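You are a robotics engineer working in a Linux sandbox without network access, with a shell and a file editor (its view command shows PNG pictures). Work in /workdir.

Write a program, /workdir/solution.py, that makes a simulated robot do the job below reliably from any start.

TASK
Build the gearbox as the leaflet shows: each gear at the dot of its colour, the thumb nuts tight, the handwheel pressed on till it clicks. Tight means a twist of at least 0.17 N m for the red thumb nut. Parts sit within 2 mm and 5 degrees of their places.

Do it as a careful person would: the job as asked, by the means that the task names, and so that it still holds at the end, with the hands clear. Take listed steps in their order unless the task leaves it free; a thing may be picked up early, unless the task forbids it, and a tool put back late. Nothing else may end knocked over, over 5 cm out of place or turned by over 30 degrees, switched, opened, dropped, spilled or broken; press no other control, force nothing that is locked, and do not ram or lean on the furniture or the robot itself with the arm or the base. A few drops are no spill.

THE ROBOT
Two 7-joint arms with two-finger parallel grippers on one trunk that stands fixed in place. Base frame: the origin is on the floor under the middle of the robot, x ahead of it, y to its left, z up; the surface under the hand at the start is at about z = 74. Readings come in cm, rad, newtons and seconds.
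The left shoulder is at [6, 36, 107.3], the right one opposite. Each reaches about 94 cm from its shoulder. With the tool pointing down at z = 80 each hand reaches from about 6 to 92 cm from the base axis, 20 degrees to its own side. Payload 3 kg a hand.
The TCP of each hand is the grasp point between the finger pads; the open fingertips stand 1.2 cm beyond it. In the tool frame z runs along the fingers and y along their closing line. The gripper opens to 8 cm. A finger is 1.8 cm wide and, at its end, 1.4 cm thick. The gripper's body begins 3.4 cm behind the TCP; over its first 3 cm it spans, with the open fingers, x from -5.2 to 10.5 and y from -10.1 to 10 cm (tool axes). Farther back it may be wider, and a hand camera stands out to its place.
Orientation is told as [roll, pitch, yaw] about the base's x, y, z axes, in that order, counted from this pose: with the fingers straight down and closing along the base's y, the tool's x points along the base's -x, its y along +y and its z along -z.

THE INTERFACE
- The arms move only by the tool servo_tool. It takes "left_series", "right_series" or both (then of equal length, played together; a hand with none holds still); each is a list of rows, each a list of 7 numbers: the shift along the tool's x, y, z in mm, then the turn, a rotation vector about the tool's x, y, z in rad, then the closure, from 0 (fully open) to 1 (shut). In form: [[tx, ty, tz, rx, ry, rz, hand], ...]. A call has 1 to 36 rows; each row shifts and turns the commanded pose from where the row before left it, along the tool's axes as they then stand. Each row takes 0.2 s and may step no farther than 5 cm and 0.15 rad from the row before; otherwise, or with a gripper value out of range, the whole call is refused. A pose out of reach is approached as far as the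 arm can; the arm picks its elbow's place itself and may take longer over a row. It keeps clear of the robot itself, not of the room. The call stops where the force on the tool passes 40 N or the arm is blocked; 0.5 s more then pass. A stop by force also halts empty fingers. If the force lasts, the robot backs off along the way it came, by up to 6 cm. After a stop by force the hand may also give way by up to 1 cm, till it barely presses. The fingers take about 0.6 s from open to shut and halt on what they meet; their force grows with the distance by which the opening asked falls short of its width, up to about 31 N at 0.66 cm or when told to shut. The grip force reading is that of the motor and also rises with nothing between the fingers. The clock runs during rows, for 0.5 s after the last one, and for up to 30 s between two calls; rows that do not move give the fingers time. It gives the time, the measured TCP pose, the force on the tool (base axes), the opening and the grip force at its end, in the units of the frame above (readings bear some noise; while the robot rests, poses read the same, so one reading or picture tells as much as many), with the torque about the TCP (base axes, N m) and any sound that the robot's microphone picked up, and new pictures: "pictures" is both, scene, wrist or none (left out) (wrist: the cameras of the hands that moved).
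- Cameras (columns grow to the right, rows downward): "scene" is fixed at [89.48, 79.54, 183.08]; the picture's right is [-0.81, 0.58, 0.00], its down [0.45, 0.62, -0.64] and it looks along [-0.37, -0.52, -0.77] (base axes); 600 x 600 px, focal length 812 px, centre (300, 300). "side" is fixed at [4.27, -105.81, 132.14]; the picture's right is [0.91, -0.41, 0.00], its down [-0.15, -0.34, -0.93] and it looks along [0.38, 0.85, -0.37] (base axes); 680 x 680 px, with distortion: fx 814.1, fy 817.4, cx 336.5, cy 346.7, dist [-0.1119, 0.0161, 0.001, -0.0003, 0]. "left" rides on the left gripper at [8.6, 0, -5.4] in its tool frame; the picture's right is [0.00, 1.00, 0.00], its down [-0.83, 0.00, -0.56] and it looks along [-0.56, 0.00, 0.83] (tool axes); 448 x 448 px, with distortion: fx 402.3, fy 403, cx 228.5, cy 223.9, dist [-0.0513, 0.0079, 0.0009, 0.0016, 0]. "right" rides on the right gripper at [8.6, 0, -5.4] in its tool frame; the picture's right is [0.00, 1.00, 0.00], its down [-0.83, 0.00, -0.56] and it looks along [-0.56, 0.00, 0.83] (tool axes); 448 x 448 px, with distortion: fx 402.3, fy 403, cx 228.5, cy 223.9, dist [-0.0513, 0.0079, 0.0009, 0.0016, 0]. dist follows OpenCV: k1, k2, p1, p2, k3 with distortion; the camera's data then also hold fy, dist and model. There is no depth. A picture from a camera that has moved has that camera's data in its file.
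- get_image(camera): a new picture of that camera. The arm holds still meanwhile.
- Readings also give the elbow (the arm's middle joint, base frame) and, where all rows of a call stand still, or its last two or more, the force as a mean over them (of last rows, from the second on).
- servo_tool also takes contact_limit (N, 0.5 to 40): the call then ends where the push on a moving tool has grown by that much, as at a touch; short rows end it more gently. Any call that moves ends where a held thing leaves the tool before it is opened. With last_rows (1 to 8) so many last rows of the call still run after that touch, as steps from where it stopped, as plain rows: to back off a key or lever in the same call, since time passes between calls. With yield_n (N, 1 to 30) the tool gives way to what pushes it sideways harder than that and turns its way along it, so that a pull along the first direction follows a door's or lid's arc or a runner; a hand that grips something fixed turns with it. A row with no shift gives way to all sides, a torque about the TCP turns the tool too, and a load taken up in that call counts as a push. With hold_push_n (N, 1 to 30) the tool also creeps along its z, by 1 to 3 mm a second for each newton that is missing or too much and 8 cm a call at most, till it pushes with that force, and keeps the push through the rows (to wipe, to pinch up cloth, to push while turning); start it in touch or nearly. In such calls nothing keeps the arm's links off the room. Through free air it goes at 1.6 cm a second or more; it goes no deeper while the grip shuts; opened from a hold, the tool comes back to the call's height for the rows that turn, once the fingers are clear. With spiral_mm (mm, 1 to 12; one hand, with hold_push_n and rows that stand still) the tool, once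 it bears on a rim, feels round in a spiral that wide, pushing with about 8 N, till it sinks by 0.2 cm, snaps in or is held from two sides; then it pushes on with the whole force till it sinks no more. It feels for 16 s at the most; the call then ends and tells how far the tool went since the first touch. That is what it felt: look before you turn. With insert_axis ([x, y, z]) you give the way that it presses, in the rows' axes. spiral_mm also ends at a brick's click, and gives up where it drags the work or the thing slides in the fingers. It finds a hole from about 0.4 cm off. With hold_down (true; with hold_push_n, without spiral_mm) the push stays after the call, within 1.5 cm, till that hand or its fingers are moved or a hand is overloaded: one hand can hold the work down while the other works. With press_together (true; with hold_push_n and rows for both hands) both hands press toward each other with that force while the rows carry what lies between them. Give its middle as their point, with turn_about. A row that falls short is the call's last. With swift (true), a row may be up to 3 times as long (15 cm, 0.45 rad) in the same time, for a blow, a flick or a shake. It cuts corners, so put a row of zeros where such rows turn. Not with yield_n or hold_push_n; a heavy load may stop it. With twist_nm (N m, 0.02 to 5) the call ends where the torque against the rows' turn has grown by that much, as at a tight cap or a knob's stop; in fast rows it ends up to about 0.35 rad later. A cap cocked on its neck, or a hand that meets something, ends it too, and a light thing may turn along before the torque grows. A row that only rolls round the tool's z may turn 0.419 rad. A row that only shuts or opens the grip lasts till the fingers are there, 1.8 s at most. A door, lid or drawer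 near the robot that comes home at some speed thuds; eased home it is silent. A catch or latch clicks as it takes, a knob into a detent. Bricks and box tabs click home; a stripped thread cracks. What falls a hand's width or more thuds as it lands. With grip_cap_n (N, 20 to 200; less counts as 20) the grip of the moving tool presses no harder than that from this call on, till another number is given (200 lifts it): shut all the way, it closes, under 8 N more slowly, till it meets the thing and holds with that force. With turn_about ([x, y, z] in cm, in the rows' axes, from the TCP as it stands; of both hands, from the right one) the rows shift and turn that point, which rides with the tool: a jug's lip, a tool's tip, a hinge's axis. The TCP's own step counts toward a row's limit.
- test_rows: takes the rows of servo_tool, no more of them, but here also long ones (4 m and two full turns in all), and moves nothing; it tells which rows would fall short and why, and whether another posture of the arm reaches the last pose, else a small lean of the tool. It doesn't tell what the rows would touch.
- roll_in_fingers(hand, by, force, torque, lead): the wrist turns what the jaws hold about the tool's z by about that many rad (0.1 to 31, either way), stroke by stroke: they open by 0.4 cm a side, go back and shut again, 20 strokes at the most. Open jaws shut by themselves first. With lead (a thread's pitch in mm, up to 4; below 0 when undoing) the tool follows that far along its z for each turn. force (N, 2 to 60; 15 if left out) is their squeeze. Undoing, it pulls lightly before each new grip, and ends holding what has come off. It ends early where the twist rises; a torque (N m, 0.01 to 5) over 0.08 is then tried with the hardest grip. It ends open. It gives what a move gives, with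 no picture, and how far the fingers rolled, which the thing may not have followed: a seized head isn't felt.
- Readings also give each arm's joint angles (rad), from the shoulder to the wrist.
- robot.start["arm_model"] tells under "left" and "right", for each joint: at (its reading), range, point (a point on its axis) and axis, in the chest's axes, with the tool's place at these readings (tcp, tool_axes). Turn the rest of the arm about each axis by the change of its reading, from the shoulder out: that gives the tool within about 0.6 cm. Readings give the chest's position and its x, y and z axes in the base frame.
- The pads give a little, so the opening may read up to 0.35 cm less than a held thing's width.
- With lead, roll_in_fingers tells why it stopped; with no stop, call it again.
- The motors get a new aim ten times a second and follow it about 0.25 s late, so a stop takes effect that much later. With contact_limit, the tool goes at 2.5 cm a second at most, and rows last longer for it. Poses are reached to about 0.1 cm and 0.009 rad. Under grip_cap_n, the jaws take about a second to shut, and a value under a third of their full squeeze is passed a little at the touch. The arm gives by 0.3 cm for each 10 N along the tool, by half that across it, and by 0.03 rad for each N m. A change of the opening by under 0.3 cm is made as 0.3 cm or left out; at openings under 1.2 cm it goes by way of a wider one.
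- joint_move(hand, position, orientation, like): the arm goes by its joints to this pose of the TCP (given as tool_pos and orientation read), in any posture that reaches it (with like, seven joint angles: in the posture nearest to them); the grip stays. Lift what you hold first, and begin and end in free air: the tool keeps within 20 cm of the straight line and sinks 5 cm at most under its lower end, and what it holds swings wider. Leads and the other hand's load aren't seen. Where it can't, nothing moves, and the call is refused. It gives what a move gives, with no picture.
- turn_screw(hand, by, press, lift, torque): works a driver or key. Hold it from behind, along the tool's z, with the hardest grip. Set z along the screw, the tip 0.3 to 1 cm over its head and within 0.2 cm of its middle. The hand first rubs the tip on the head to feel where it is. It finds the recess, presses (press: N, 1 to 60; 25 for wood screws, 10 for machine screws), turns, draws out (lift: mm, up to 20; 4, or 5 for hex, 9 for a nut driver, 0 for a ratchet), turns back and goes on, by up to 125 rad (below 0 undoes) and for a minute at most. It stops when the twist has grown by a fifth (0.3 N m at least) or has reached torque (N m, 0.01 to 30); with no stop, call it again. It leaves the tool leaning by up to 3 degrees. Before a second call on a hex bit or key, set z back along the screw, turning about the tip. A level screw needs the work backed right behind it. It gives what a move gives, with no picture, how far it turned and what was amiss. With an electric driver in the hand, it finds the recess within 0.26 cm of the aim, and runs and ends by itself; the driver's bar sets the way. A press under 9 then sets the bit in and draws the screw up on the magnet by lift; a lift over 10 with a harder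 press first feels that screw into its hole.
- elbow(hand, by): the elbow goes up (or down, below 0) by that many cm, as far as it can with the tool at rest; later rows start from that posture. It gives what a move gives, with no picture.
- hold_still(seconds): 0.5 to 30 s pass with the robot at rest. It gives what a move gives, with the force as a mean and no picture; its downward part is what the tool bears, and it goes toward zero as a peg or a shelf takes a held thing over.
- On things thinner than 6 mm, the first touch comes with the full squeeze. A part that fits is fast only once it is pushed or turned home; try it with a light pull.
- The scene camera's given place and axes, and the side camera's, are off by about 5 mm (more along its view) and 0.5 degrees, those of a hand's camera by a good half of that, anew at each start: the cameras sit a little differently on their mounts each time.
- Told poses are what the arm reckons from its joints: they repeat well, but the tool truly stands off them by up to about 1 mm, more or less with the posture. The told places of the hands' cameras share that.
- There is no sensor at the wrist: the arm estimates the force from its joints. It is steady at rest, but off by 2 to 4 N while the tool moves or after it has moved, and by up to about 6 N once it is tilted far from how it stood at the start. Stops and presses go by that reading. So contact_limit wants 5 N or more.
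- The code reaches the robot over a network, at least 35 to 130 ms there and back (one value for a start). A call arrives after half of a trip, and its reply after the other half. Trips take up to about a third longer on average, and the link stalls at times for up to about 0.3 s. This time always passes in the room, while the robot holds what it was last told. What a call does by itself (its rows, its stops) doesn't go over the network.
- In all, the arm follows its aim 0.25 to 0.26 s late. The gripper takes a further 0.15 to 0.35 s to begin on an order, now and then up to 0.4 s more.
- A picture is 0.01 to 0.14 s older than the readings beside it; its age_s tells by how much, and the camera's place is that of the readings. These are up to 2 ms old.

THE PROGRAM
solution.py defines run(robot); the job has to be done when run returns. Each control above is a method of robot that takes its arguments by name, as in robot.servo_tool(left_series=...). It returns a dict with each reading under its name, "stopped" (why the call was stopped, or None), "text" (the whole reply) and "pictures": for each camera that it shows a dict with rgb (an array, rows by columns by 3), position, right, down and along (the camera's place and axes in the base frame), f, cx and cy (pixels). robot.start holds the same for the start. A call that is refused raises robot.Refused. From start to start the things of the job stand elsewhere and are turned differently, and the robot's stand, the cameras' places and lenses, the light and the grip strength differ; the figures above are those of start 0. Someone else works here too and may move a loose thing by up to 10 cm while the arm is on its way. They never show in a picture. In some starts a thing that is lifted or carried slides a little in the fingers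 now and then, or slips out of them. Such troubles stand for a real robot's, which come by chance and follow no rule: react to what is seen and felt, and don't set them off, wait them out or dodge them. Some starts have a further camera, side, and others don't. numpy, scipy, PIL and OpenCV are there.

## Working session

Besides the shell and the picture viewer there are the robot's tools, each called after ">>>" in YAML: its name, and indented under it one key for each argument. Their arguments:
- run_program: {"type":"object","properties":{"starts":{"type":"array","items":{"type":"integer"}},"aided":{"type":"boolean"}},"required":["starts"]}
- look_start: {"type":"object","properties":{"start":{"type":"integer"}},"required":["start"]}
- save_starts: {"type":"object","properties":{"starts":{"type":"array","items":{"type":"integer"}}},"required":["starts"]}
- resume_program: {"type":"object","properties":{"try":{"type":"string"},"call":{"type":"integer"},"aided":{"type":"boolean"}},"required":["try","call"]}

Start 0 reads:
time_s: 0.0
left_tool_pos: [48.63, 36.56, 98.82]
left_orientation: [0.0, 0.002, 0.0]
left_wrist_force: [0.0, 0.0, 0.0]
left_ft_torque: [0.0, 0.0, 0.0]
left_grip_width: 7.99
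left_grasp_force: 0.0
left_joint angles: [-0.042, -0.246, 0.03, 2.574, 0.009, 0.813, -0.019]
left_elbow: [6.31, 35.79, 140.01]
right_tool_pos: [65.2, -20.82, 104.02]
right_orientation: [0.0, 0.0, 0.002]
right_wrist_force: [0.0, 0.0, 0.0]
right_ft_torque: [0.0, 0.0, 0.0]
right_grip_width: 7.99
right_grasp_force: 0.1
right_joint angles: [0.176, 0.216, 0.079, 1.869, -0.019, 1.058, 0.264]
right_elbow: [20.5, -32.7, 136.41]
chest position: [-0.0, -0.01, 107.3]
chest axes: [[1.0, 0.0004, 0.0], [-0.0004, 1.0, 0.0], [0.0, 0.0, 1.0]]
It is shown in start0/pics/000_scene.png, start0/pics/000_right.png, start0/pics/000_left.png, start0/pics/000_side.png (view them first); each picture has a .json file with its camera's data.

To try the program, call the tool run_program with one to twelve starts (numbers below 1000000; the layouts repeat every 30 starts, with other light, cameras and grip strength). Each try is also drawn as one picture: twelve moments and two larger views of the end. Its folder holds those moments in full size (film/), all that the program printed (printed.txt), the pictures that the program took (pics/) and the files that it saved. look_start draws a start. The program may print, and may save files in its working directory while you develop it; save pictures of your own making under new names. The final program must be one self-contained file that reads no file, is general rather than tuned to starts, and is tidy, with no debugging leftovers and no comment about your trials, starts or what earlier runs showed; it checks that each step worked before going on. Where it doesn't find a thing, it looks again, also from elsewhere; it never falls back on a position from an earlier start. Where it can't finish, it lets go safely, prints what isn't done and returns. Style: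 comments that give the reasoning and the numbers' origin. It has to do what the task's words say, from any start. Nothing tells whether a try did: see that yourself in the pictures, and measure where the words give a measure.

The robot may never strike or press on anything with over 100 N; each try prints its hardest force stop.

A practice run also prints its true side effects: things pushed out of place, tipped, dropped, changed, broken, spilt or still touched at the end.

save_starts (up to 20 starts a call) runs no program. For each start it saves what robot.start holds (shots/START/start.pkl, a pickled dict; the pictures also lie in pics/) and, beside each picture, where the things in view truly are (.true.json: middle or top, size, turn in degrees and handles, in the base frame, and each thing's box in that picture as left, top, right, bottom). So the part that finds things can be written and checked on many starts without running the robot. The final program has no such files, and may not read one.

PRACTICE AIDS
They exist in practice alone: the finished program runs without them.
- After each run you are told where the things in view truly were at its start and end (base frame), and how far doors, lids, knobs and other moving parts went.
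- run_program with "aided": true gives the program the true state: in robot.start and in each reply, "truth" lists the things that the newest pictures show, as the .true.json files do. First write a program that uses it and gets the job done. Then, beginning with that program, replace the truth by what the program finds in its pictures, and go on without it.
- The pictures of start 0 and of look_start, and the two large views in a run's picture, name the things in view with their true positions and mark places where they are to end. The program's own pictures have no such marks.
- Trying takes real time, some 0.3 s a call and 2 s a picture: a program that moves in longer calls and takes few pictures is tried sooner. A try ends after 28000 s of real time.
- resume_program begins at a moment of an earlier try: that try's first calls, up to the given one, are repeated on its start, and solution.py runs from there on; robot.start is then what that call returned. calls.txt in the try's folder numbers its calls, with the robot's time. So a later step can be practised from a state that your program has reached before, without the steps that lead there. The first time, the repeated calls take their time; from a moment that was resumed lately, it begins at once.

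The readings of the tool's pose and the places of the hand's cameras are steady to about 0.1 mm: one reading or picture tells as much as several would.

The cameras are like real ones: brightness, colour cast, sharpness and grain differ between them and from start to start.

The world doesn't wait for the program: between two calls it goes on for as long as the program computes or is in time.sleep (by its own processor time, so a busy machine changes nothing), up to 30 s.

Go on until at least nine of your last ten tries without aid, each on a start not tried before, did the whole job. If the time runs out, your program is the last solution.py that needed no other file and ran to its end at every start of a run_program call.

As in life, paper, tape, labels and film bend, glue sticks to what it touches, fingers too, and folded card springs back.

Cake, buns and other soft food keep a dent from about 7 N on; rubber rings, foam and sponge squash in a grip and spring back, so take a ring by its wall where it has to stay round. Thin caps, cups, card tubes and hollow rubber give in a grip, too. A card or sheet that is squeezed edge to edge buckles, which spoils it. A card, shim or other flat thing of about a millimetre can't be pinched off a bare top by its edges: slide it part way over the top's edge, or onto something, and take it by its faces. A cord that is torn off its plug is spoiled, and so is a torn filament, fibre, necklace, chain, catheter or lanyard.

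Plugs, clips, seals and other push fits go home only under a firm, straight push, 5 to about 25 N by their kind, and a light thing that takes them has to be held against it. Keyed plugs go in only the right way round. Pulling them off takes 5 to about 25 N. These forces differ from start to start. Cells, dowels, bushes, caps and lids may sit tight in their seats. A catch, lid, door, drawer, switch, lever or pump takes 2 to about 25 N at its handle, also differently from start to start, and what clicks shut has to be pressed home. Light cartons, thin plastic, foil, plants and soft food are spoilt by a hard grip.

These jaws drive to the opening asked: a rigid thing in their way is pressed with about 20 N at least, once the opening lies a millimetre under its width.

```bash
cd /workdir; ls -laR . | head -50; cat start0/pics/*.json; nproc; free -g; python3 -c "import cv2, scipy, numpy; print(cv2.__version__, scipy.__version__, numpy.__version__)"
```

```text
.:
total 16
drwxr-xr-x  4 agent agent 4096 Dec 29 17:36 .
drwxr-xr-x 22 root  root  4096 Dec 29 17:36 ..
drwxr-xr-x  2 agent agent 4096 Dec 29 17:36 pics
drwxr-xr-x  3 agent agent 4096 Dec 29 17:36 start0

./pics:
total 8
drwxr-xr-x 2 agent agent 4096 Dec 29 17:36 .
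drwxr-xr-x 4 agent agent 4096 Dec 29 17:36 ..

./start0:
total 12
drwxr-xr-x 3 agent agent 4096 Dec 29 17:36 .
drwxr-xr-x 4 agent agent 4096 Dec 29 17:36 ..
drwxr-xr-x 2 agent agent 4096 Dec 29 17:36 pics

./start0/pics:
total 1620
drwxr-xr-x 2 agent agent   4096 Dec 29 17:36 .
drwxr-xr-x 3 agent agent   4096 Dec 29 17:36 ..
-rw-r--r-- 1 agent agent    271 Jan  1  1970 000_left.json
-rw-r--r-- 1 agent agent 241750 Jan  1  1970 000_left.png
-rw-r--r-- 1 agent agent    273 Jan  1  1970 000_right.json
-rw-r--r-- 1 agent agent 276251 Jan  1  1970 000_right.png
-rw-r--r-- 1 agent agent    195 Jan  1  1970 000_scene.json
-rw-r--r-- 1 agent agent 510440 Jan  1  1970 000_scene.png
-rw-r--r-- 1 agent agent    274 Jan  1  1970 000_side.json
-rw-r--r-- 1 agent agent 594890 Jan  1  1970 000_side.png
{"position": [39.97, 36.57, 104.15], "right": [-0.0003, 1.0, 0.0002], "down": [0.8276, 0.0001, 0.5613], "along": [0.5613, 0.0003, -0.8276], "f": 402.3, "cx": 228.5, "cy": 223.9, "fy": 403.0, "dist": [-0.0513, 0.0079, 0.0009, 0.0016, 0], "model": "radial", "age_s": 0.102}{"position": [56.61, -20.9, 109.41], "right": [-0.0009, 1.0, -0.0007], "down": [0.8273, 0.0011, 0.5618], "along": [0.5618, -0.0001, -0.8273], "f": 402.3, "cx": 228.5, "cy": 223.9, "fy": 403.0, "dist": [-0.0513, 0.0079, 0.0009, 0.0016, 0], "model": "radial", "age_s": 0.085}{"position": [89.48, 79.54, 183.08], "right": [-0.8114, 0.5844, 0.0], "down": [0.449, 0.6234, -0.6402], "along": [-0.3741, -0.5194, -0.7682], "f": 812.3, "cx": 300.0, "cy": 300.0, "age_s": 0.074}{"position": [4.27, -105.81, 132.14], "right": [0.9143, -0.405, 0.0], "down": [-0.1516, -0.3422, -0.9273], "along": [0.3755, 0.8479, -0.3743], "f": 814.1, "cx": 336.5, "cy": 346.7, "fy": 817.4, "dist": [-0.1119, 0.0161, 0.001, -0.0003, 0], "model": "radial", "age_s":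 0.083}2
               total        used        free      shared  buff/cache   available
Mem:               3           0           3           0           0           3
Swap:              0           0           0
4.12.0 1.16.1 2.3.5
```

View /workdir/start0/pics/000_scene.png

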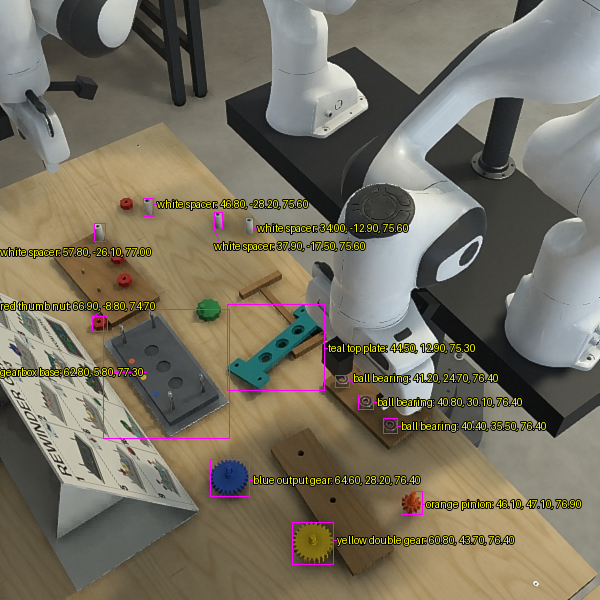

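View /workdir/start0/pics/000_right.png

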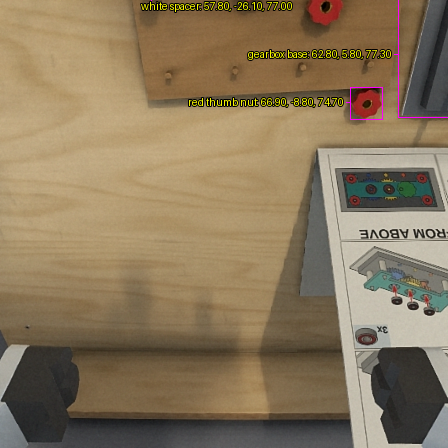

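View /workdir/start0/pics/000_left.png

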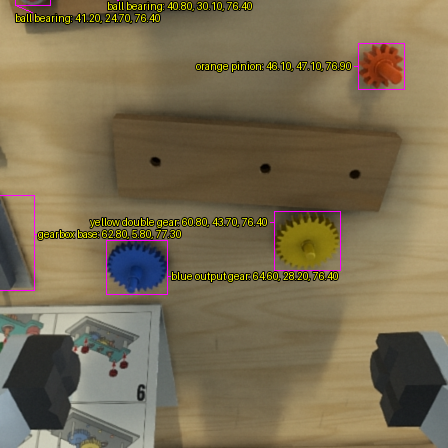

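View /workdir/start0/pics/000_side.png

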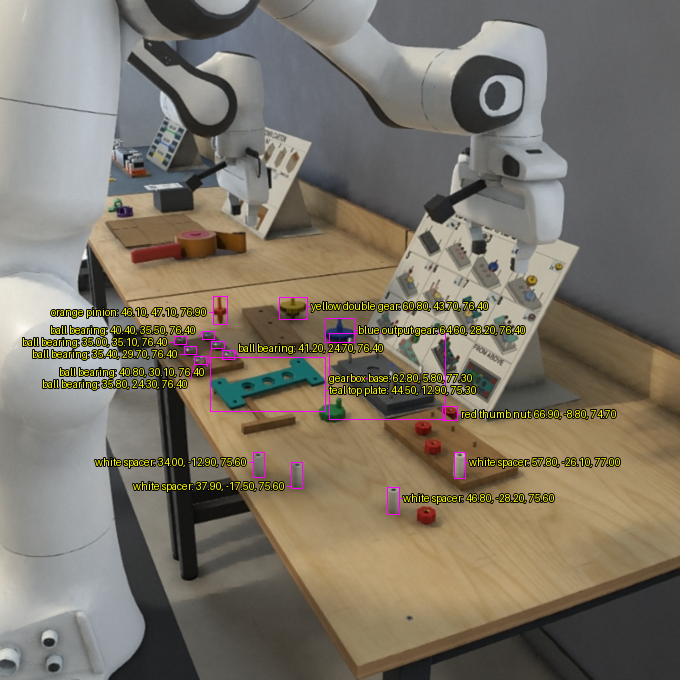

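>>> save_starts:
  starts: [0,1,2,3,4,5,6,7,8,9,10,11,12,13,14,15,16,17,18,19]

```text
shots/0: start.pkl, pics/000_scene.true.json, pics/000_right.true.json, pics/000_left.true.json, pics/000_side.true.json
shots/1: start.pkl, pics/000_scene.true.json, pics/000_right.true.json, pics/000_left.true.json, pics/000_side.true.json
shots/2: start.pkl, pics/000_scene.true.json, pics/000_right.true.json, pics/000_left.true.json, pics/000_side.true.json
shots/3: start.pkl, pics/000_scene.true.json, pics/000_right.true.json, pics/000_left.true.json, pics/000_side.true.json
shots/4: start.pkl, pics/000_scene.true.json, pics/000_right.true.json, pics/000_left.true.json, pics/000_side.true.json
shots/5: start.pkl, pics/000_scene.true.json, pics/000_right.true.json, pics/000_left.true.json, pics/000_side.true.json
shots/6: start.pkl, pics/000_scene.true.json, pics/000_right.true.json, pics/000_left.true.json, pics/000_side.true.json
shots/7: start.pkl, pics/000_scene.true.json, pics/000_right.true.json, pics/000_left.true.json, pics/000_side.true.json
shots/8: start.pkl, pics/000_scene.true.json, pics/000_right.true.json, pics/000_left.true.json, pics/000_side.true.json
shots/9: start.pkl, pics/000_scene.true.json, pics/000_right.true.json, pics/000_left.true.json, pics/000_side.true.json
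shots/10: start.pkl, pics/000_scene.true.json, pics/000_right.true.json, pics/000_left.true.json, pics/000_side.true.json
shots/11: start.pkl, pics/000_scene.true.json, pics/000_right.true.json, pics/000_left.true.json, pics/000_side.true.json
shots/12: start.pkl, pics/000_scene.true.json, pics/000_right.true.json, pics/000_left.true.json, pics/000_side.true.json
shots/13: start.pkl, pics/000_scene.true.json, pics/000_right.true.json, pics/000_left.true.json, pics/000_side.true.json
shots/14: start.pkl, pics/000_scene.true.json, pics/000_right.true.json, pics/000_left.true.json, pics/000_side.true.json
shots/15: start.pkl, pics/000_scene.true.json, pics/000_right.true.json, pics/000_left.true.json, pics/000_side.true.json
shots/16: start.pkl, pics/000_scene.true.json, pics/000_right.true.json, pics/000_left.true.json, pics/000_side.true.json
shots/17: start.pkl, pics/000_scene.true.json, pics/000_right.true.json, pics/000_left.true.json, pics/000_side.true.json
shots/18: start.pkl, pics/000_scene.true.json, pics/000_right.true.json, pics/000_left.true.json, pics/000_side.true.json
shots/19: start.pkl, pics/000_scene.true.json, pics/000_right.true.json, pics/000_left.true.json, pics/000_side.true.json
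```

>>> save_starts:
  starts: [20,21,22,23,24,25,26,27,28,29,30,31]

```text
shots/20: start.pkl, pics/000_scene.true.json, pics/000_right.true.json, pics/000_left.true.json, pics/000_side.true.json
shots/21: start.pkl, pics/000_scene.true.json, pics/000_right.true.json, pics/000_left.true.json, pics/000_side.true.json
shots/22: start.pkl, pics/000_scene.true.json, pics/000_right.true.json, pics/000_left.true.json, pics/000_side.true.json
shots/23: start.pkl, pics/000_scene.true.json, pics/000_right.true.json, pics/000_left.true.json, pics/000_side.true.json
shots/24: start.pkl, pics/000_scene.true.json, pics/000_right.true.json, pics/000_left.true.json, pics/000_side.true.json
shots/25: start.pkl, pics/000_scene.true.json, pics/000_right.true.json, pics/000_left.true.json, pics/000_side.true.json
shots/26: start.pkl, pics/000_scene.true.json, pics/000_right.true.json, pics/000_left.true.json, pics/000_side.true.json
shots/27: start.pkl, pics/000_scene.true.json, pics/000_right.true.json, pics/000_left.true.json, pics/000_side.true.json
shots/28: start.pkl, pics/000_scene.true.json, pics/000_right.true.json, pics/000_left.true.json, pics/000_side.true.json
shots/29: start.pkl, pics/000_scene.true.json, pics/000_right.true.json, pics/000_left.true.json, pics/000_side.true.json
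shots/30: start.pkl, pics/000_scene.true.json, pics/000_right.true.json, pics/000_left.true.json, pics/000_side.true.json
shots/31: start.pkl, pics/000_scene.true.json, pics/000_right.true.json, pics/000_left.true.json, pics/000_side.true.json
```

```bash
cd /workdir; ls shots/0/pics shots/1/pics; for f in shots/0/pics/*.true.json; do echo $f; cat $f; echo; done; python3 -c "
import pickle
d=pickle.load(open('shots/0/start.pkl','rb'))
for k,v in d.items():
    if k=='pictures':
        for c,p in v.items(): print(c,{a:(b.shape if a=='rgb' else b) for a,b in p.items()})
    else: print(k,v)
"
```

```text
shots/0/pics:
000_left.json
000_left.png
000_left.true.json
000_right.json
000_right.png
000_right.true.json
000_scene.json
000_scene.png
000_scene.true.json
000_side.json
000_side.png
000_side.true.json

shots/1/pics:
000_left.json
000_left.png
000_left.true.json
000_right.json
000_right.png
000_right.true.json
000_scene.json
000_scene.png
000_scene.true.json
000_side.json
000_side.png
000_side.true.json
shots/0/pics/000_left.true.json
{"time_s": 0.0, "things": [{"name": "gearbox base", "centre": [62.8, 5.8, 77.3], "size": [22.0, 10.8, 6.6], "yaw": 90.0, "tilt": 0, "foot_top_z": [74.0, 80.6], "box": [-5, 195, 34, 290]}, {"name": "orange pinion", "centre": [46.1, 47.1, 76.9], "size": [2.8, 2.8, 5.8], "yaw": -65.0, "tilt": 0, "foot_top_z": [74.0, 79.8], "box": [358, 43, 404, 89]}, {"name": "yellow double gear", "centre": [60.8, 43.7, 76.4], "size": [5.6, 5.6, 4.7], "yaw": 93.0, "tilt": 0, "foot_top_z": [74.0, 78.7], "box": [274, 211, 340, 270]}, {"name": "blue output gear", "centre": [64.6, 28.2, 76.4], "size": [5.6, 5.6, 4.7], "yaw": 32.0, "tilt": 0, "foot_top_z": [74.0, 78.7], "box": [106, 240, 167, 294]}, {"name": "ball bearing", "centre": [40.4, 35.5, 76.4], "size":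 [2.2, 2.2, 0.7], "yaw": -86.0, "tilt": 0, "foot_top_z": [76.1, 76.8]}, {"name": "ball bearing", "centre": [40.8, 30.1, 76.4], "size": [2.2, 2.2, 0.7], "yaw": -86.0, "tilt": 0, "foot_top_z": [76.1, 76.8], "box": [107, -9, 129, -5]}, {"name": "ball bearing", "centre": [41.2, 24.7, 76.4], "size": [2.2, 2.2, 0.7], "yaw": -86.0, "tilt": 0, "foot_top_z": [76.1, 76.8], "box": [15, -8, 50, 5]}, {"name": "ball bearing", "centre": [35.0, 35.1, 76.4], "size": [2.2, 2.2, 0.7], "yaw": -86.0, "tilt": 0, "foot_top_z": [76.1, 76.8]}, {"name": "ball bearing", "centre": [35.4, 29.7, 76.4], "size": [2.2, 2.2, 0.7], "yaw": -86.0, "tilt": 0, "foot_top_z": [76.1, 76.8]}, {"name": "ball bearing", "centre": [35.8, 24.3, 76.4], "size": [2.2, 2.2, 0.7], "yaw": -86.0, "tilt": 0, "foot_top_z": [76.1, 76.8]}, {"name": "white spacer", "centre": [46.8, -28.2, 75.6], "size": [1.4, 1.4, 3.2], "yaw": 173.0, "tilt": 0, "foot_top_z": [74.0, 77.2]}, {"name": "white spacer", "centre": [34.0, -12.9, 75.6], "size": [1.4, 1.4, 3.2], "yaw": 138.0, "tilt": 0, "foot_top_z": [74.0, 77.2]}, {"name": "white spacer", "centre": [37.9, -17.5, 75.6], "size": [1.4, 1.4, 3.2], "yaw": 160.0, "tilt": 0, "foot_top_z": [74.0, 77.2]}, {"name": "white spacer", "centre": [57.8, -26.1, 77.0], "size": [1.4, 1.4, 3.2], "yaw": -140.0, "tilt": 0, "foot_top_z": [75.4, 78.6]}, {"name": "teal top plate", "centre": [44.5, 12.9, 75.3], "size": [18.4, 7.6, 0.7], "yaw": -169.0, "tilt": 14, "foot_top_z": [74.0, 76.6]}, {"name": "red thumb nut", "centre": [66.9, -8.8, 74.7], "size": [2.4, 2.4, 1.5], "yaw": 89.0, "tilt": 0, "foot_top_z": [74.0, 75.5]}]}
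shots/0/pics/000_right.true.json
{"time_s": 0.0, "things": [{"name": "gearbox base", "centre": [62.8, 5.8, 77.3], "size": [22.0, 10.8, 6.6], "yaw": 90.0, "tilt": 0, "foot_top_z": [74.0, 80.6], "box": [398, -9, 462, 117]}, {"name": "orange pinion", "centre": [46.1, 47.1, 76.9], "size": [2.8, 2.8, 5.8], "yaw": -65.0, "tilt": 0, "foot_top_z": [74.0, 79.8]}, {"name": "yellow double gear", "centre": [60.8, 43.7, 76.4], "size": [5.6, 5.6, 4.7], "yaw": 93.0, "tilt": 0, "foot_top_z": [74.0, 78.7]}, {"name": "blue output gear", "centre": [64.6, 28.2, 76.4], "size": [5.6, 5.6, 4.7], "yaw": 32.0, "tilt": 0, "foot_top_z": [74.0, 78.7]}, {"name": "ball bearing", "centre": [40.4, 35.5, 76.4], "size": [2.2, 2.2, 0.7], "yaw": -86.0, "tilt": 0, "foot_top_z": [76.1, 76.8]}, {"name": "ball bearing", "centre": [40.8, 30.1, 76.4], "size": [2.2, 2.2, 0.7], "yaw": -86.0, "tilt": 0, "foot_top_z": [76.1, 76.8]}, {"name": "ball bearing", "centre": [41.2, 24.7, 76.4], "size": [2.2, 2.2, 0.7], "yaw": -86.0, "tilt": 0, "foot_top_z": [76.1, 76.8]}, {"name": "ball bearing", "centre": [35.0, 35.1, 76.4], "size": [2.2, 2.2, 0.7], "yaw": -86.0, "tilt": 0, "foot_top_z": [76.1, 76.8]}, {"name": "ball bearing", "centre": [35.4, 29.7, 76.4], "size": [2.2, 2.2, 0.7], "yaw": -86.0, "tilt": 0, "foot_top_z": [76.1, 76.8]}, {"name": "ball bearing", "centre": [35.8, 24.3, 76.4], "size": [2.2, 2.2, 0.7], "yaw": -86.0, "tilt": 0, "foot_top_z": [76.1, 76.8]}, {"name": "white spacer", "centre": [46.8, -28.2, 75.6], "size": [1.4, 1.4, 3.2], "yaw": 173.0, "tilt": 0, "foot_top_z": [74.0, 77.2]}, {"name": "white spacer", "centre": [34.0, -12.9, 75.6], "size": [1.4, 1.4, 3.2], "yaw": 138.0, "tilt": 0, "foot_top_z": [74.0, 77.2]}, {"name": "white spacer", "centre": [37.9, -17.5, 75.6], "size": [1.4, 1.4, 3.2], "yaw": 160.0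, "tilt": 0, "foot_top_z": [74.0, 77.2]}, {"name": "white spacer", "centre": [57.8, -26.1, 77.0], "size": [1.4, 1.4, 3.2], "yaw": -140.0, "tilt": 0, "foot_top_z": [75.4, 78.6], "box": [141, -10, 161, -5]}, {"name": "teal top plate", "centre": [44.5, 12.9, 75.3], "size": [18.4, 7.6, 0.7], "yaw": -169.0, "tilt": 14, "foot_top_z": [74.0, 76.6]}, {"name": "red thumb nut", "centre": [66.9, -8.8, 74.7], "size": [2.4, 2.4, 1.5], "yaw": 89.0, "tilt": 0, "foot_top_z": [74.0, 75.5], "box": [350, 87, 382, 119]}]}
shots/0/pics/000_scene.true.json
{"time_s": 0.0, "things": [{"name": "gearbox base", "centre": [62.8, 5.8, 77.3], "size": [22.0, 10.8, 6.6], "yaw": 90.0, "tilt": 0, "foot_top_z": [74.0, 80.6], "box": [103, 309, 229, 438]}, {"name": "orange pinion", "centre": [46.1, 47.1, 76.9], "size": [2.8, 2.8, 5.8], "yaw": -65.0, "tilt": 0, "foot_top_z": [74.0, 79.8], "box": [401, 491, 422, 514]}, {"name": "yellow double gear", "centre": [60.8, 43.7, 76.4], "size": [5.6, 5.6, 4.7], "yaw": 93.0, "tilt": 0, "foot_top_z": [74.0, 78.7], "box": [292, 522, 333, 564]}, {"name": "blue output gear", "centre": [64.6, 28.2, 76.4], "size": [5.6, 5.6, 4.7], "yaw": 32.0, "tilt": 0, "foot_top_z": [74.0, 78.7], "box": [210, 459, 249, 496]}, {"name": "ball bearing", "centre": [40.4, 35.5, 76.4], "size": [2.2, 2.2, 0.7], "yaw": -86.0, "tilt": 0, "foot_top_z": [76.1, 76.8], "box": [383, 418, 397, 433]}, {"name": "ball bearing", "centre": [40.8, 30.1, 76.4], "size": [2.2, 2.2, 0.7], "yaw": -86.0, "tilt": 0, "foot_top_z": [76.1, 76.8], "box": [358, 395, 373, 409]}, {"name": "ball bearing", "centre": [41.2, 24.7, 76.4], "size": [2.2, 2.2, 0.7], "yaw": -86.0, "tilt": 0, "foot_top_z": [76.1, 76.8], "box": [335, 375, 349, 387]}, {"name": "ball bearing", "centre": [35.0, 35.1, 76.4], "size": [2.2, 2.2, 0.7], "yaw":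 -86.0, "tilt": 0, "foot_top_z": [76.1, 76.8]}, {"name": "ball bearing", "centre": [35.4, 29.7, 76.4], "size": [2.2, 2.2, 0.7], "yaw": -86.0, "tilt": 0, "foot_top_z": [76.1, 76.8]}, {"name": "ball bearing", "centre": [35.8, 24.3, 76.4], "size": [2.2, 2.2, 0.7], "yaw": -86.0, "tilt": 0, "foot_top_z": [76.1, 76.8]}, {"name": "white spacer", "centre": [46.8, -28.2, 75.6], "size": [1.4, 1.4, 3.2], "yaw": 173.0, "tilt": 0, "foot_top_z": [74.0, 77.2], "box": [143, 198, 153, 216]}, {"name": "white spacer", "centre": [34.0, -12.9, 75.6], "size": [1.4, 1.4, 3.2], "yaw": 138.0, "tilt": 0, "foot_top_z": [74.0, 77.2], "box": [245, 217, 253, 235]}, {"name": "white spacer", "centre": [37.9, -17.5, 75.6], "size": [1.4, 1.4, 3.2], "yaw": 160.0, "tilt": 0, "foot_top_z": [74.0, 77.2], "box": [214, 212, 222, 229]}, {"name": "white spacer", "centre": [57.8, -26.1, 77.0], "size": [1.4, 1.4, 3.2], "yaw": -140.0, "tilt": 0, "foot_top_z": [75.4, 78.6], "box": [94, 223, 105, 241]}, {"name": "teal top plate", "centre": [44.5, 12.9, 75.3], "size": [18.4, 7.6, 0.7], "yaw": -169.0, "tilt": 14, "foot_top_z": [74.0, 76.6], "box": [227, 304, 324, 390]}, {"name": "red thumb nut", "centre": [66.9, -8.8, 74.7], "size": [2.4, 2.4, 1.5], "yaw": 89.0, "tilt": 0, "foot_top_z": [74.0, 75.5], "box": [92, 316, 107, 331]}]}
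shots/0/pics/000_side.true.json
{"time_s": 0.0, "things": [{"name": "gearbox base", "centre": [62.8, 5.8, 77.3], "size": [22.0, 10.8, 6.6], "yaw": 90.0, "tilt": 0, "foot_top_z": [74.0, 80.6], "box": [329, 333, 445, 419]}, {"name": "orange pinion", "centre": [46.1, 47.1, 76.9], "size": [2.8, 2.8, 5.8], "yaw": -65.0, "tilt": 0, "foot_top_z": [74.0, 79.8], "box": [213, 296, 227, 324]}, {"name": "yellow double gear", "centre": [60.8, 43.7, 76.4], "size": [5.6, 5.6, 4.7], "yaw": 93.0, "tilt": 0, "foot_top_z": [74.0, 78.7], "box": [279, 297, 307, 319]}, {"name": "blue output gear", "centre": [64.6, 28.2, 76.4], "size": [5.6, 5.6, 4.7], "yaw": 32.0, "tilt": 0, "foot_top_z": [74.0, 78.7], "box": [325, 318, 354, 342]}, {"name": "ball bearing", "centre": [40.4, 35.5, 76.4], "size": [2.2, 2.2, 0.7], "yaw": -86.0, "tilt": 0, "foot_top_z": [76.1, 76.8], "box": [202, 331, 214, 339]}, {"name": "ball bearing", "centre": [40.8, 30.1, 76.4], "size": [2.2, 2.2, 0.7], "yaw": -86.0, "tilt": 0, "foot_top_z": [76.1, 76.8], "box": [211, 341, 224, 348]}, {"name": "ball bearing", "centre": [41.2, 24.7, 76.4], "size": [2.2, 2.2, 0.7], "yaw": -86.0, "tilt": 0, "foot_top_z": [76.1, 76.8], "box": [222, 350, 234, 359]}, {"name": "ball bearing", "centre": [35.0, 35.1, 76.4], "size": [2.2, 2.2, 0.7], "yaw": -86.0, "tilt": 0, "foot_top_z": [76.1, 76.8], "box": [174, 336, 186, 344]}, {"name": "ball bearing", "centre": [35.4, 29.7, 76.4], "size": [2.2, 2.2, 0.7], "yaw": -86.0, "tilt": 0, "foot_top_z": [76.1, 76.8], "box": [184, 346, 196, 354]}, {"name": "ball bearing", "centre": [35.8, 24.3, 76.4], "size": [2.2, 2.2, 0.7], "yaw": -86.0, "tilt": 0, "foot_top_z": [76.1, 76.8], "box": [194, 356, 206, 364]}, {"name": "white spacer", "centre": [46.8, -28.2, 75.6], "size": [1.4, 1.4, 3.2], "yaw": 173.0, "tilt":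 0, "foot_top_z": [74.0, 77.2], "box": [387, 487, 399, 514]}, {"name": "white spacer", "centre": [34.0, -12.9, 75.6], "size": [1.4, 1.4, 3.2], "yaw": 138.0, "tilt": 0, "foot_top_z": [74.0, 77.2], "box": [253, 452, 264, 477]}, {"name": "white spacer", "centre": [37.9, -17.5, 75.6], "size": [1.4, 1.4, 3.2], "yaw": 160.0, "tilt": 0, "foot_top_z": [74.0, 77.2], "box": [291, 462, 302, 488]}, {"name": "white spacer", "centre": [57.8, -26.1, 77.0], "size": [1.4, 1.4, 3.2], "yaw": -140.0, "tilt": 0, "foot_top_z": [75.4, 78.6], "box": [454, 452, 465, 478]}, {"name": "teal top plate", "centre": [44.5, 12.9, 75.3], "size": [18.4, 7.6, 0.7], "yaw": -169.0, "tilt": 14, "foot_top_z": [74.0, 76.6], "box": [210, 357, 325, 411]}, {"name": "red thumb nut", "centre": [66.9, -8.8, 74.7], "size": [2.4, 2.4, 1.5], "yaw": 89.0, "tilt": 0, "foot_top_z": [74.0, 75.5], "box": [442, 406, 457, 420]}]}
stopped None
text time_s: 0.0
left_tool_pos: [48.63, 36.56, 98.82]
left_orientation: [0.0, 0.002, 0.0]
left_wrist_force: [0.0, 0.0, 0.0]
left_ft_torque: [0.0, 0.0, 0.0]
left_grip_width: 7.99
left_grasp_force: 0.0
left_joint angles: [-0.042, -0.246, 0.03, 2.574, 0.009, 0.813, -0.019]
left_elbow: [6.31, 35.79, 140.01]
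right_tool_pos: [65.2, -20.82, 104.02]
right_orientation: [0.0, 0.0, 0.002]
right_wrist_force: [0.0, 0.0, 0.0]
right_ft_torque: [0.0, 0.0, 0.0]
right_grip_width: 7.99
right_grasp_force: 0.1
right_joint angles: [0.176, 0.216, 0.079, 1.869, -0.019, 1.058, 0.264]
right_elbow: [20.5, -32.7, 136.41]
chest position: [-0.0, -0.01, 107.3]
chest axes: [[1.0, 0.0004, 0.0], [-0.0004, 1.0, 0.0], [0.0, 0.0, 1.0]]
time_s 0.0
left_tool_pos [48.63, 36.56, 98.82]
left_orientation [0.0, 0.002, 0.0]
left_wrist_force [0.0, 0.0, 0.0]
left_ft_torque [0.0, 0.0, 0.0]
left_grip_width 7.99
left_grasp_force 0.0
left_joint angles [-0.042, -0.246, 0.03, 2.574, 0.009, 0.813, -0.019]
left_elbow [6.31, 35.79, 140.01]
right_tool_pos [65.2, -20.82, 104.02]
right_orientation [0.0, 0.0, 0.002]
right_wrist_force [0.0, 0.0, 0.0]
right_ft_torque [0.0, 0.0, 0.0]
right_grip_width 7.99
right_grasp_force 0.1
right_joint angles [0.176, 0.216, 0.079, 1.869, -0.019, 1.058, 0.264]
right_elbow [20.5, -32.7, 136.41]
chest position [-0.0, -0.01, 107.3]
chest axes [[1.0, 0.0004, 0.0], [-0.0004, 1.0, 0.0], [0.0, 0.0, 1.0]]
scene {'position': array([ 89.48,  79.54, 183.08]), 'right': array([-0.8114,  0.5844,  0.    ]), 'down': array([ 0.449 ,  0.6234, -0.6402]), 'along': array([-0.3741, -0.5194, -0.7682]), 'f': 812.3, 'cx': 300.0, 'cy': 300.0, 'age_s': 0.074, 'rgb': (600, 600, 3)}
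right {'position': array([ 56.61, -20.9 , 109.41]), 'right': array([-9.e-04,  1.e+00, -7.e-04]), 'down': array([0.8273, 0.0011, 0.5618]), 'along': array([ 5.618e-01, -1.000e-04, -8.273e-01]), 'f': 402.3, 'cx': 228.5, 'cy': 223.9, 'fy': 403.0, 'dist': array([-0.0513,  0.0079,  0.0009,  0.0016,  0.    ]), 'model': 'radial', 'age_s': 0.085, 'rgb': (448, 448, 3)}
left {'position': array([ 39.97,  36.57, 104.15]), 'right': array([-3.e-04,  1.e+00,  2.e-04]), 'down': array([8.276e-01, 1.000e-04, 5.613e-01]), 'along': array([ 5.613e-01,  3.000e-04, -8.276e-01]), 'f': 402.3, 'cx': 228.5, 'cy': 223.9, 'fy': 403.0, 'dist': array([-0.0513,  0.0079,  0.0009,  0.0016,  0.    ]), 'model': 'radial', 'age_s': 0.102, 'rgb': (448, 448, 3)}
side {'position': array([   4.27, -105.81,  132.14]), 'right': array([ 0.9143, -0.405 ,  0.    ]), 'down': array([-0.1516, -0.3422, -0.9273]), 'along': array([ 0.3755,  0.8479, -0.3743]), 'f': 814.1, 'cx': 336.5, 'cy': 346.7, 'fy': 817.4, 'dist': array([-0.1119,  0.0161,  0.001 , -0.0003,  0.    ]), 'model': 'radial', 'age_s': 0.083, 'rgb': (680, 680, 3)}
arm_model {'left': {'at': [-0.04171, -0.24574, 0.02915, 2.57488, 0.00873, 0.81367, -0.01902], 'range': [[-2.86234, 2.86234], [-1.72788, 1.72788], [-2.86234, 2.86234], [0.10472, 3.03687], [-2.86234, 2.86234], [-0.57596, 3.12414], [-3.64774, 2.07694]], 'point': [[6.0, 36.0, 0.0], [6.0, 36.0, 0.0], [-1.68, 35.68, 30.65], [6.32, 35.77, 32.66], [39.87, 36.37, 12.24], [39.87, 36.37, 12.24], [48.65, 36.55, 1.53]], 'axis': [[0.0, 0.0, -1.0], [-0.0417, 0.9991, 0.0], [0.2431, 0.0101, -0.97], [-0.0135, 0.9999, 0.0071], [-0.7258, -0.0146, 0.6877], [-0.0194, 0.9998, 0.0008], [0.0013, -0.0008, 1.0]], 'slides': [False, False, False, False, False, False, False], 'tcp': [48.64, 36.56, -8.47], 'tool_axes': [[-1.0, -0.0004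, 0.0013], [-0.0004, 1.0, 0.0008], [-0.0013, 0.0008, -1.0]]}, 'right': {'at': [0.1768, 0.21607, 0.07924, 1.86925, -0.01972, 1.05732, 0.26302], 'range': [[-2.86234, 2.86234], [-1.72788, 1.72788], [-2.86234, 2.86234], [0.10472, 3.03687], [-2.86234, 2.86234], [-0.57596, 3.12414], [-3.64774, 2.07694]], 'point': [[6.0, -36.0, 0.0], [6.0, -36.0, 0.0], [12.67, -34.81, 30.87], [20.46, -32.75, 29.1], [56.7, -23.13, 17.41], [56.7, -23.13, 17.41], [65.19, -20.84, 6.71]], 'axis': [[0.0, 0.0, 1.0], [-0.1758, 0.9844, 0.0], [0.211, 0.0377, 0.9768], [-0.2514, 0.9677, 0.017], [0.8408, 0.227, -0.4915], [-0.2608, 0.9654, -0.0002], [-0.0003, -0.0003, -1.0]], 'slides': [False, False, False, False, False, False, False], 'tcp': [65.19, -20.85, -3.29], 'tool_axes': [[-1.0, -0.0009, 0.0003], [-0.0009, 1.0, -0.0003], [-0.0003, -0.0003, -1.0]]}}
```

```bash
cd /workdir; mkdir -p v; python3 -c "
import pickle,cv2,numpy as np
for g in range(8):
    ims=[]
    for s in range(4*g,4*g+4):
        d=pickle.load(open(f'shots/{s}/start.pkl','rb'))
        im=d['pictures']['scene']['rgb'][:,:,::-1].copy()
        cv2.putText(im,str(s),(10,30),0,1,(0,0,255),2)
        ims.append(im)
        print(s,list(d['pictures']),d['left_tool_pos'],d['right_tool_pos'],d['pictures']['scene']['position'],d['pictures']['scene']['f'],d['chest position'],d['chest axes'][0], d['pictures']['left']['f'])
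    cv2.imwrite(f'v/scene_{g}.png',np.vstack([np.hstack(ims[:2]),np.hstack(ims[2:])]))
"
```

```text
0 ['scene', 'right', 'left', 'side'] [48.63, 36.56, 98.82] [65.2, -20.82, 104.02] [ 89.48  79.54 183.08] 812.3 [-0.0, -0.01, 107.3] [1.0, 0.0004, 0.0] 402.3
1 ['scene', 'right', 'left', 'side'] [58.73, 21.02, 108.95] [52.72, -25.23, 98.49] [  9.24 -89.23 114.81] 808.5 [-0.0, 0.01, 107.32] [1.0, 0.0004, 0.0] 402.3
2 ['scene', 'right', 'left', 'side'] [54.54, 10.99, 104.33] [49.59, -41.27, 108.88] [  -8.42 -100.17  167.93] 824.2 [0.0, 0.02, 107.31] [1.0, 0.0004, 0.0] 402.3
3 ['scene', 'right', 'left', 'side'] [47.48, 22.08, 100.03] [65.61, -21.04, 107.97] [ 77.31  83.64 186.65] 824.2 [0.0, 0.01, 107.3] [1.0, 0.0004, 0.0] 402.3
4 ['scene', 'right', 'left', 'side'] [46.47, 34.83, 104.8] [51.29, -15.79, 103.94] [  6.67 -65.41 137.12] 666.5 [-0.01, 0.0, 107.28] [1.0, 0.0004, 0.0] 402.3
5 ['scene', 'right', 'left', 'side'] [45.55, 28.09, 103.78] [68.31, -14.56, 100.2] [ 20.68 -64.37 140.73] 719.8 [-0.01, -0.01, 107.29] [1.0, 0.0, 0.0] 402.3
6 ['scene', 'right', 'left', 'side'] [52.1, 28.47, 98.41] [67.73, -14.49, 107.96] [ 11.55 -65.94 138.84] 749.3 [-0.01, -0.02, 107.31] [1.0, 0.0004, 0.0] 402.3
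7 ['scene', 'right', 'left', 'side'] [50.8, 26.33, 102.36] [46.65, -21.95, 98.77] [-14.85 105.79 112.04] 824.2 [-0.0, -0.01, 107.3] [1.0, 0.0, 0.0] 402.3
8 ['scene', 'right', 'left', 'side'] [55.49, 35.14, 98.42] [53.11, -21.28, 99.22] [ 20.06  65.62 153.16] 737.4 [0.0, 0.01, 107.3] [1.0, 0.0004, 0.0] 402.3
9 ['scene', 'right', 'left', 'side'] [52.68, 30.77, 99.41] [60.97, -13.71, 104.79] [ 12.28 104.86 160.05] 770.3 [0.0, 0.01, 107.3] [1.0, 0.0004, 0.0] 402.3
10 ['scene', 'right', 'left', 'side'] [54.94, 29.7, 104.55] [47.8, -18.98, 100.96] [ -6.25 106.75 138.6 ] 824.2 [0.02, -0.0, 107.31] [1.0, 0.0004, 0.0] 402.3
11 ['scene', 'right', 'left', 'side'] [61.24, 11.63, 101.64] [59.46, -32.68, 101.95] [ 15.72 -77.79 137.89] 569.3 [0.0, -0.0, 107.31] [1.0, 0.0, 0.0] 402.3
12 ['scene', 'right', 'left', 'side'] [64.23, 19.99, 99.45] [55.8, -31.2, 109.06] [ 87.21 -59.34 158.53] 626.8 [-0.0, 0.01, 107.31] [1.0, 0.0, 0.0] 402.3
13 ['scene', 'right', 'left', 'side'] [50.15, 23.36, 106.42] [48.88, -18.42, 104.72] [ 65.38  75.76 143.67] 578.5 [-0.0, 0.01, 107.3] [1.0, 0.0004, 0.0] 402.3
14 ['scene', 'right', 'left', 'side'] [47.48, 44.31, 103.74] [54.87, -2.43, 104.06] [ 30.94 -94.77 160.8 ] 824.2 [0.0, -0.0, 107.3] [1.0, 0.0004, 0.0] 402.3
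15 ['scene', 'right', 'left', 'side'] [52.05, 27.16, 107.68] [63.52, -21.34, 103.92] [ -1.55 107.12 152.71] 824.2 [0.01, -0.01, 107.3] [1.0, 0.0, 0.0] 402.3
16 ['scene', 'right', 'left', 'side'] [56.38, 40.94, 106.47] [48.03, -6.29, 100.49] [  4.34  76.89 143.35] 728.2 [0.01, -0.02, 107.3] [1.0, 0.0004, 0.0] 402.3
17 ['scene', 'right', 'left', 'side'] [60.98, 29.32, 100.31] [50.7, -18.38, 108.51] [ 11.42  71.79 145.27] 666.6 [0.01, 0.0, 107.31] [1.0, 0.0004, 0.0] 402.3
18 ['scene', 'right', 'left', 'side'] [51.98, 41.4, 101.2] [51.76, -10.78, 101.92] [ 10.99  75.05 150.67] 781.4 [0.01, 0.01, 107.29] [1.0, 0.0004, 0.0] 402.3
19 ['scene', 'right', 'left', 'side'] [49.47, 41.89, 107.31] [40.54, -6.09, 108.6] [ 89.47  89.99 178.1 ] 752.0 [-0.01, -0.0, 107.31] [1.0, 0.0, 0.0] 402.3
20 ['scene', 'right', 'left', 'side'] [46.02, 23.71, 103.8] [62.43, -14.15, 101.03] [ 75.25  48.88 163.7 ] 506.0 [-0.02, 0.01, 107.3] [1.0, 0.0004, 0.0] 402.3
21 ['scene', 'right', 'left', 'side'] [53.25, 29.11, 99.5] [64.0, -17.98, 108.43] [ 26.48 -55.94 146.78] 672.3 [0.01, -0.02, 107.33] [1.0, 0.0004, 0.0] 402.3
22 ['scene', 'right', 'left', 'side'] [42.73, 32.47, 107.83] [50.49, -9.5, 98.31] [ 76.62  77.34 142.23] 535.3 [-0.0, -0.0, 107.29] [1.0, 0.0004, 0.0] 402.3
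23 ['scene', 'right', 'left', 'side'] [42.97, 45.88, 105.18] [62.44, -0.4, 99.36] [-12.5  -17.7  149.54] 675.0 [0.0, 0.01, 107.3] [1.0, 0.0, 0.0] 402.3
24 ['scene', 'right', 'left', 'side'] [42.23, 31.17, 102.79] [51.9, -9.95, 99.22] [ 95.16  64.96 149.78] 549.5 [-0.0, 0.0, 107.33] [1.0, 0.0004, 0.0] 402.3
25 ['scene', 'right', 'left', 'side'] [58.05, 35.91, 102.48] [54.58, -22.33, 104.35] [  5.38  61.55 134.77] 686.0 [-0.02, -0.01, 107.32] [1.0, 0.0004, 0.0] 402.3
26 ['scene', 'right', 'left', 'side'] [58.61, 35.92, 108.58] [59.33, -13.65, 107.89] [ 18.63 -59.77 143.01] 646.3 [0.0, 0.02, 107.31] [1.0, 0.0004, 0.0] 402.3
27 ['scene', 'right', 'left', 'side'] [44.46, 27.22, 101.01] [53.02, -20.73, 100.91] [ 68.27  69.36 143.46] 543.5 [-0.0, 0.01, 107.31] [1.0, 0.0004, 0.0] 402.3
28 ['scene', 'right', 'left', 'side'] [44.99, 40.8, 100.84] [51.26, -4.82, 101.68] [ 55.01  85.85 144.67] 539.2 [0.01, -0.02, 107.3] [1.0, 0.0004, 0.0] 402.3
29 ['scene', 'right', 'left', 'side'] [54.4, 33.71, 101.95] [63.31, -20.18, 100.56] [ 90.74  37.83 162.28] 666.6 [-0.0, 0.01, 107.3] [1.0, 0.0004, 0.0] 402.3
30 ['scene', 'right', 'left', 'side'] [48.45, 24.23, 105.36] [64.23, -10.51, 108.67] [ 81.01  56.01 157.52] 569.9 [0.01, -0.01, 107.29] [1.0, 0.0004, 0.0] 402.3
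31 ['scene', 'right', 'left', 'side'] [55.29, 23.57, 104.22] [55.2, -25.2, 102.63] [  8.27  63.32 135.33] 739.4 [0.01, -0.01, 107.31] [1.0, 0.0004, 0.0] 402.3
```

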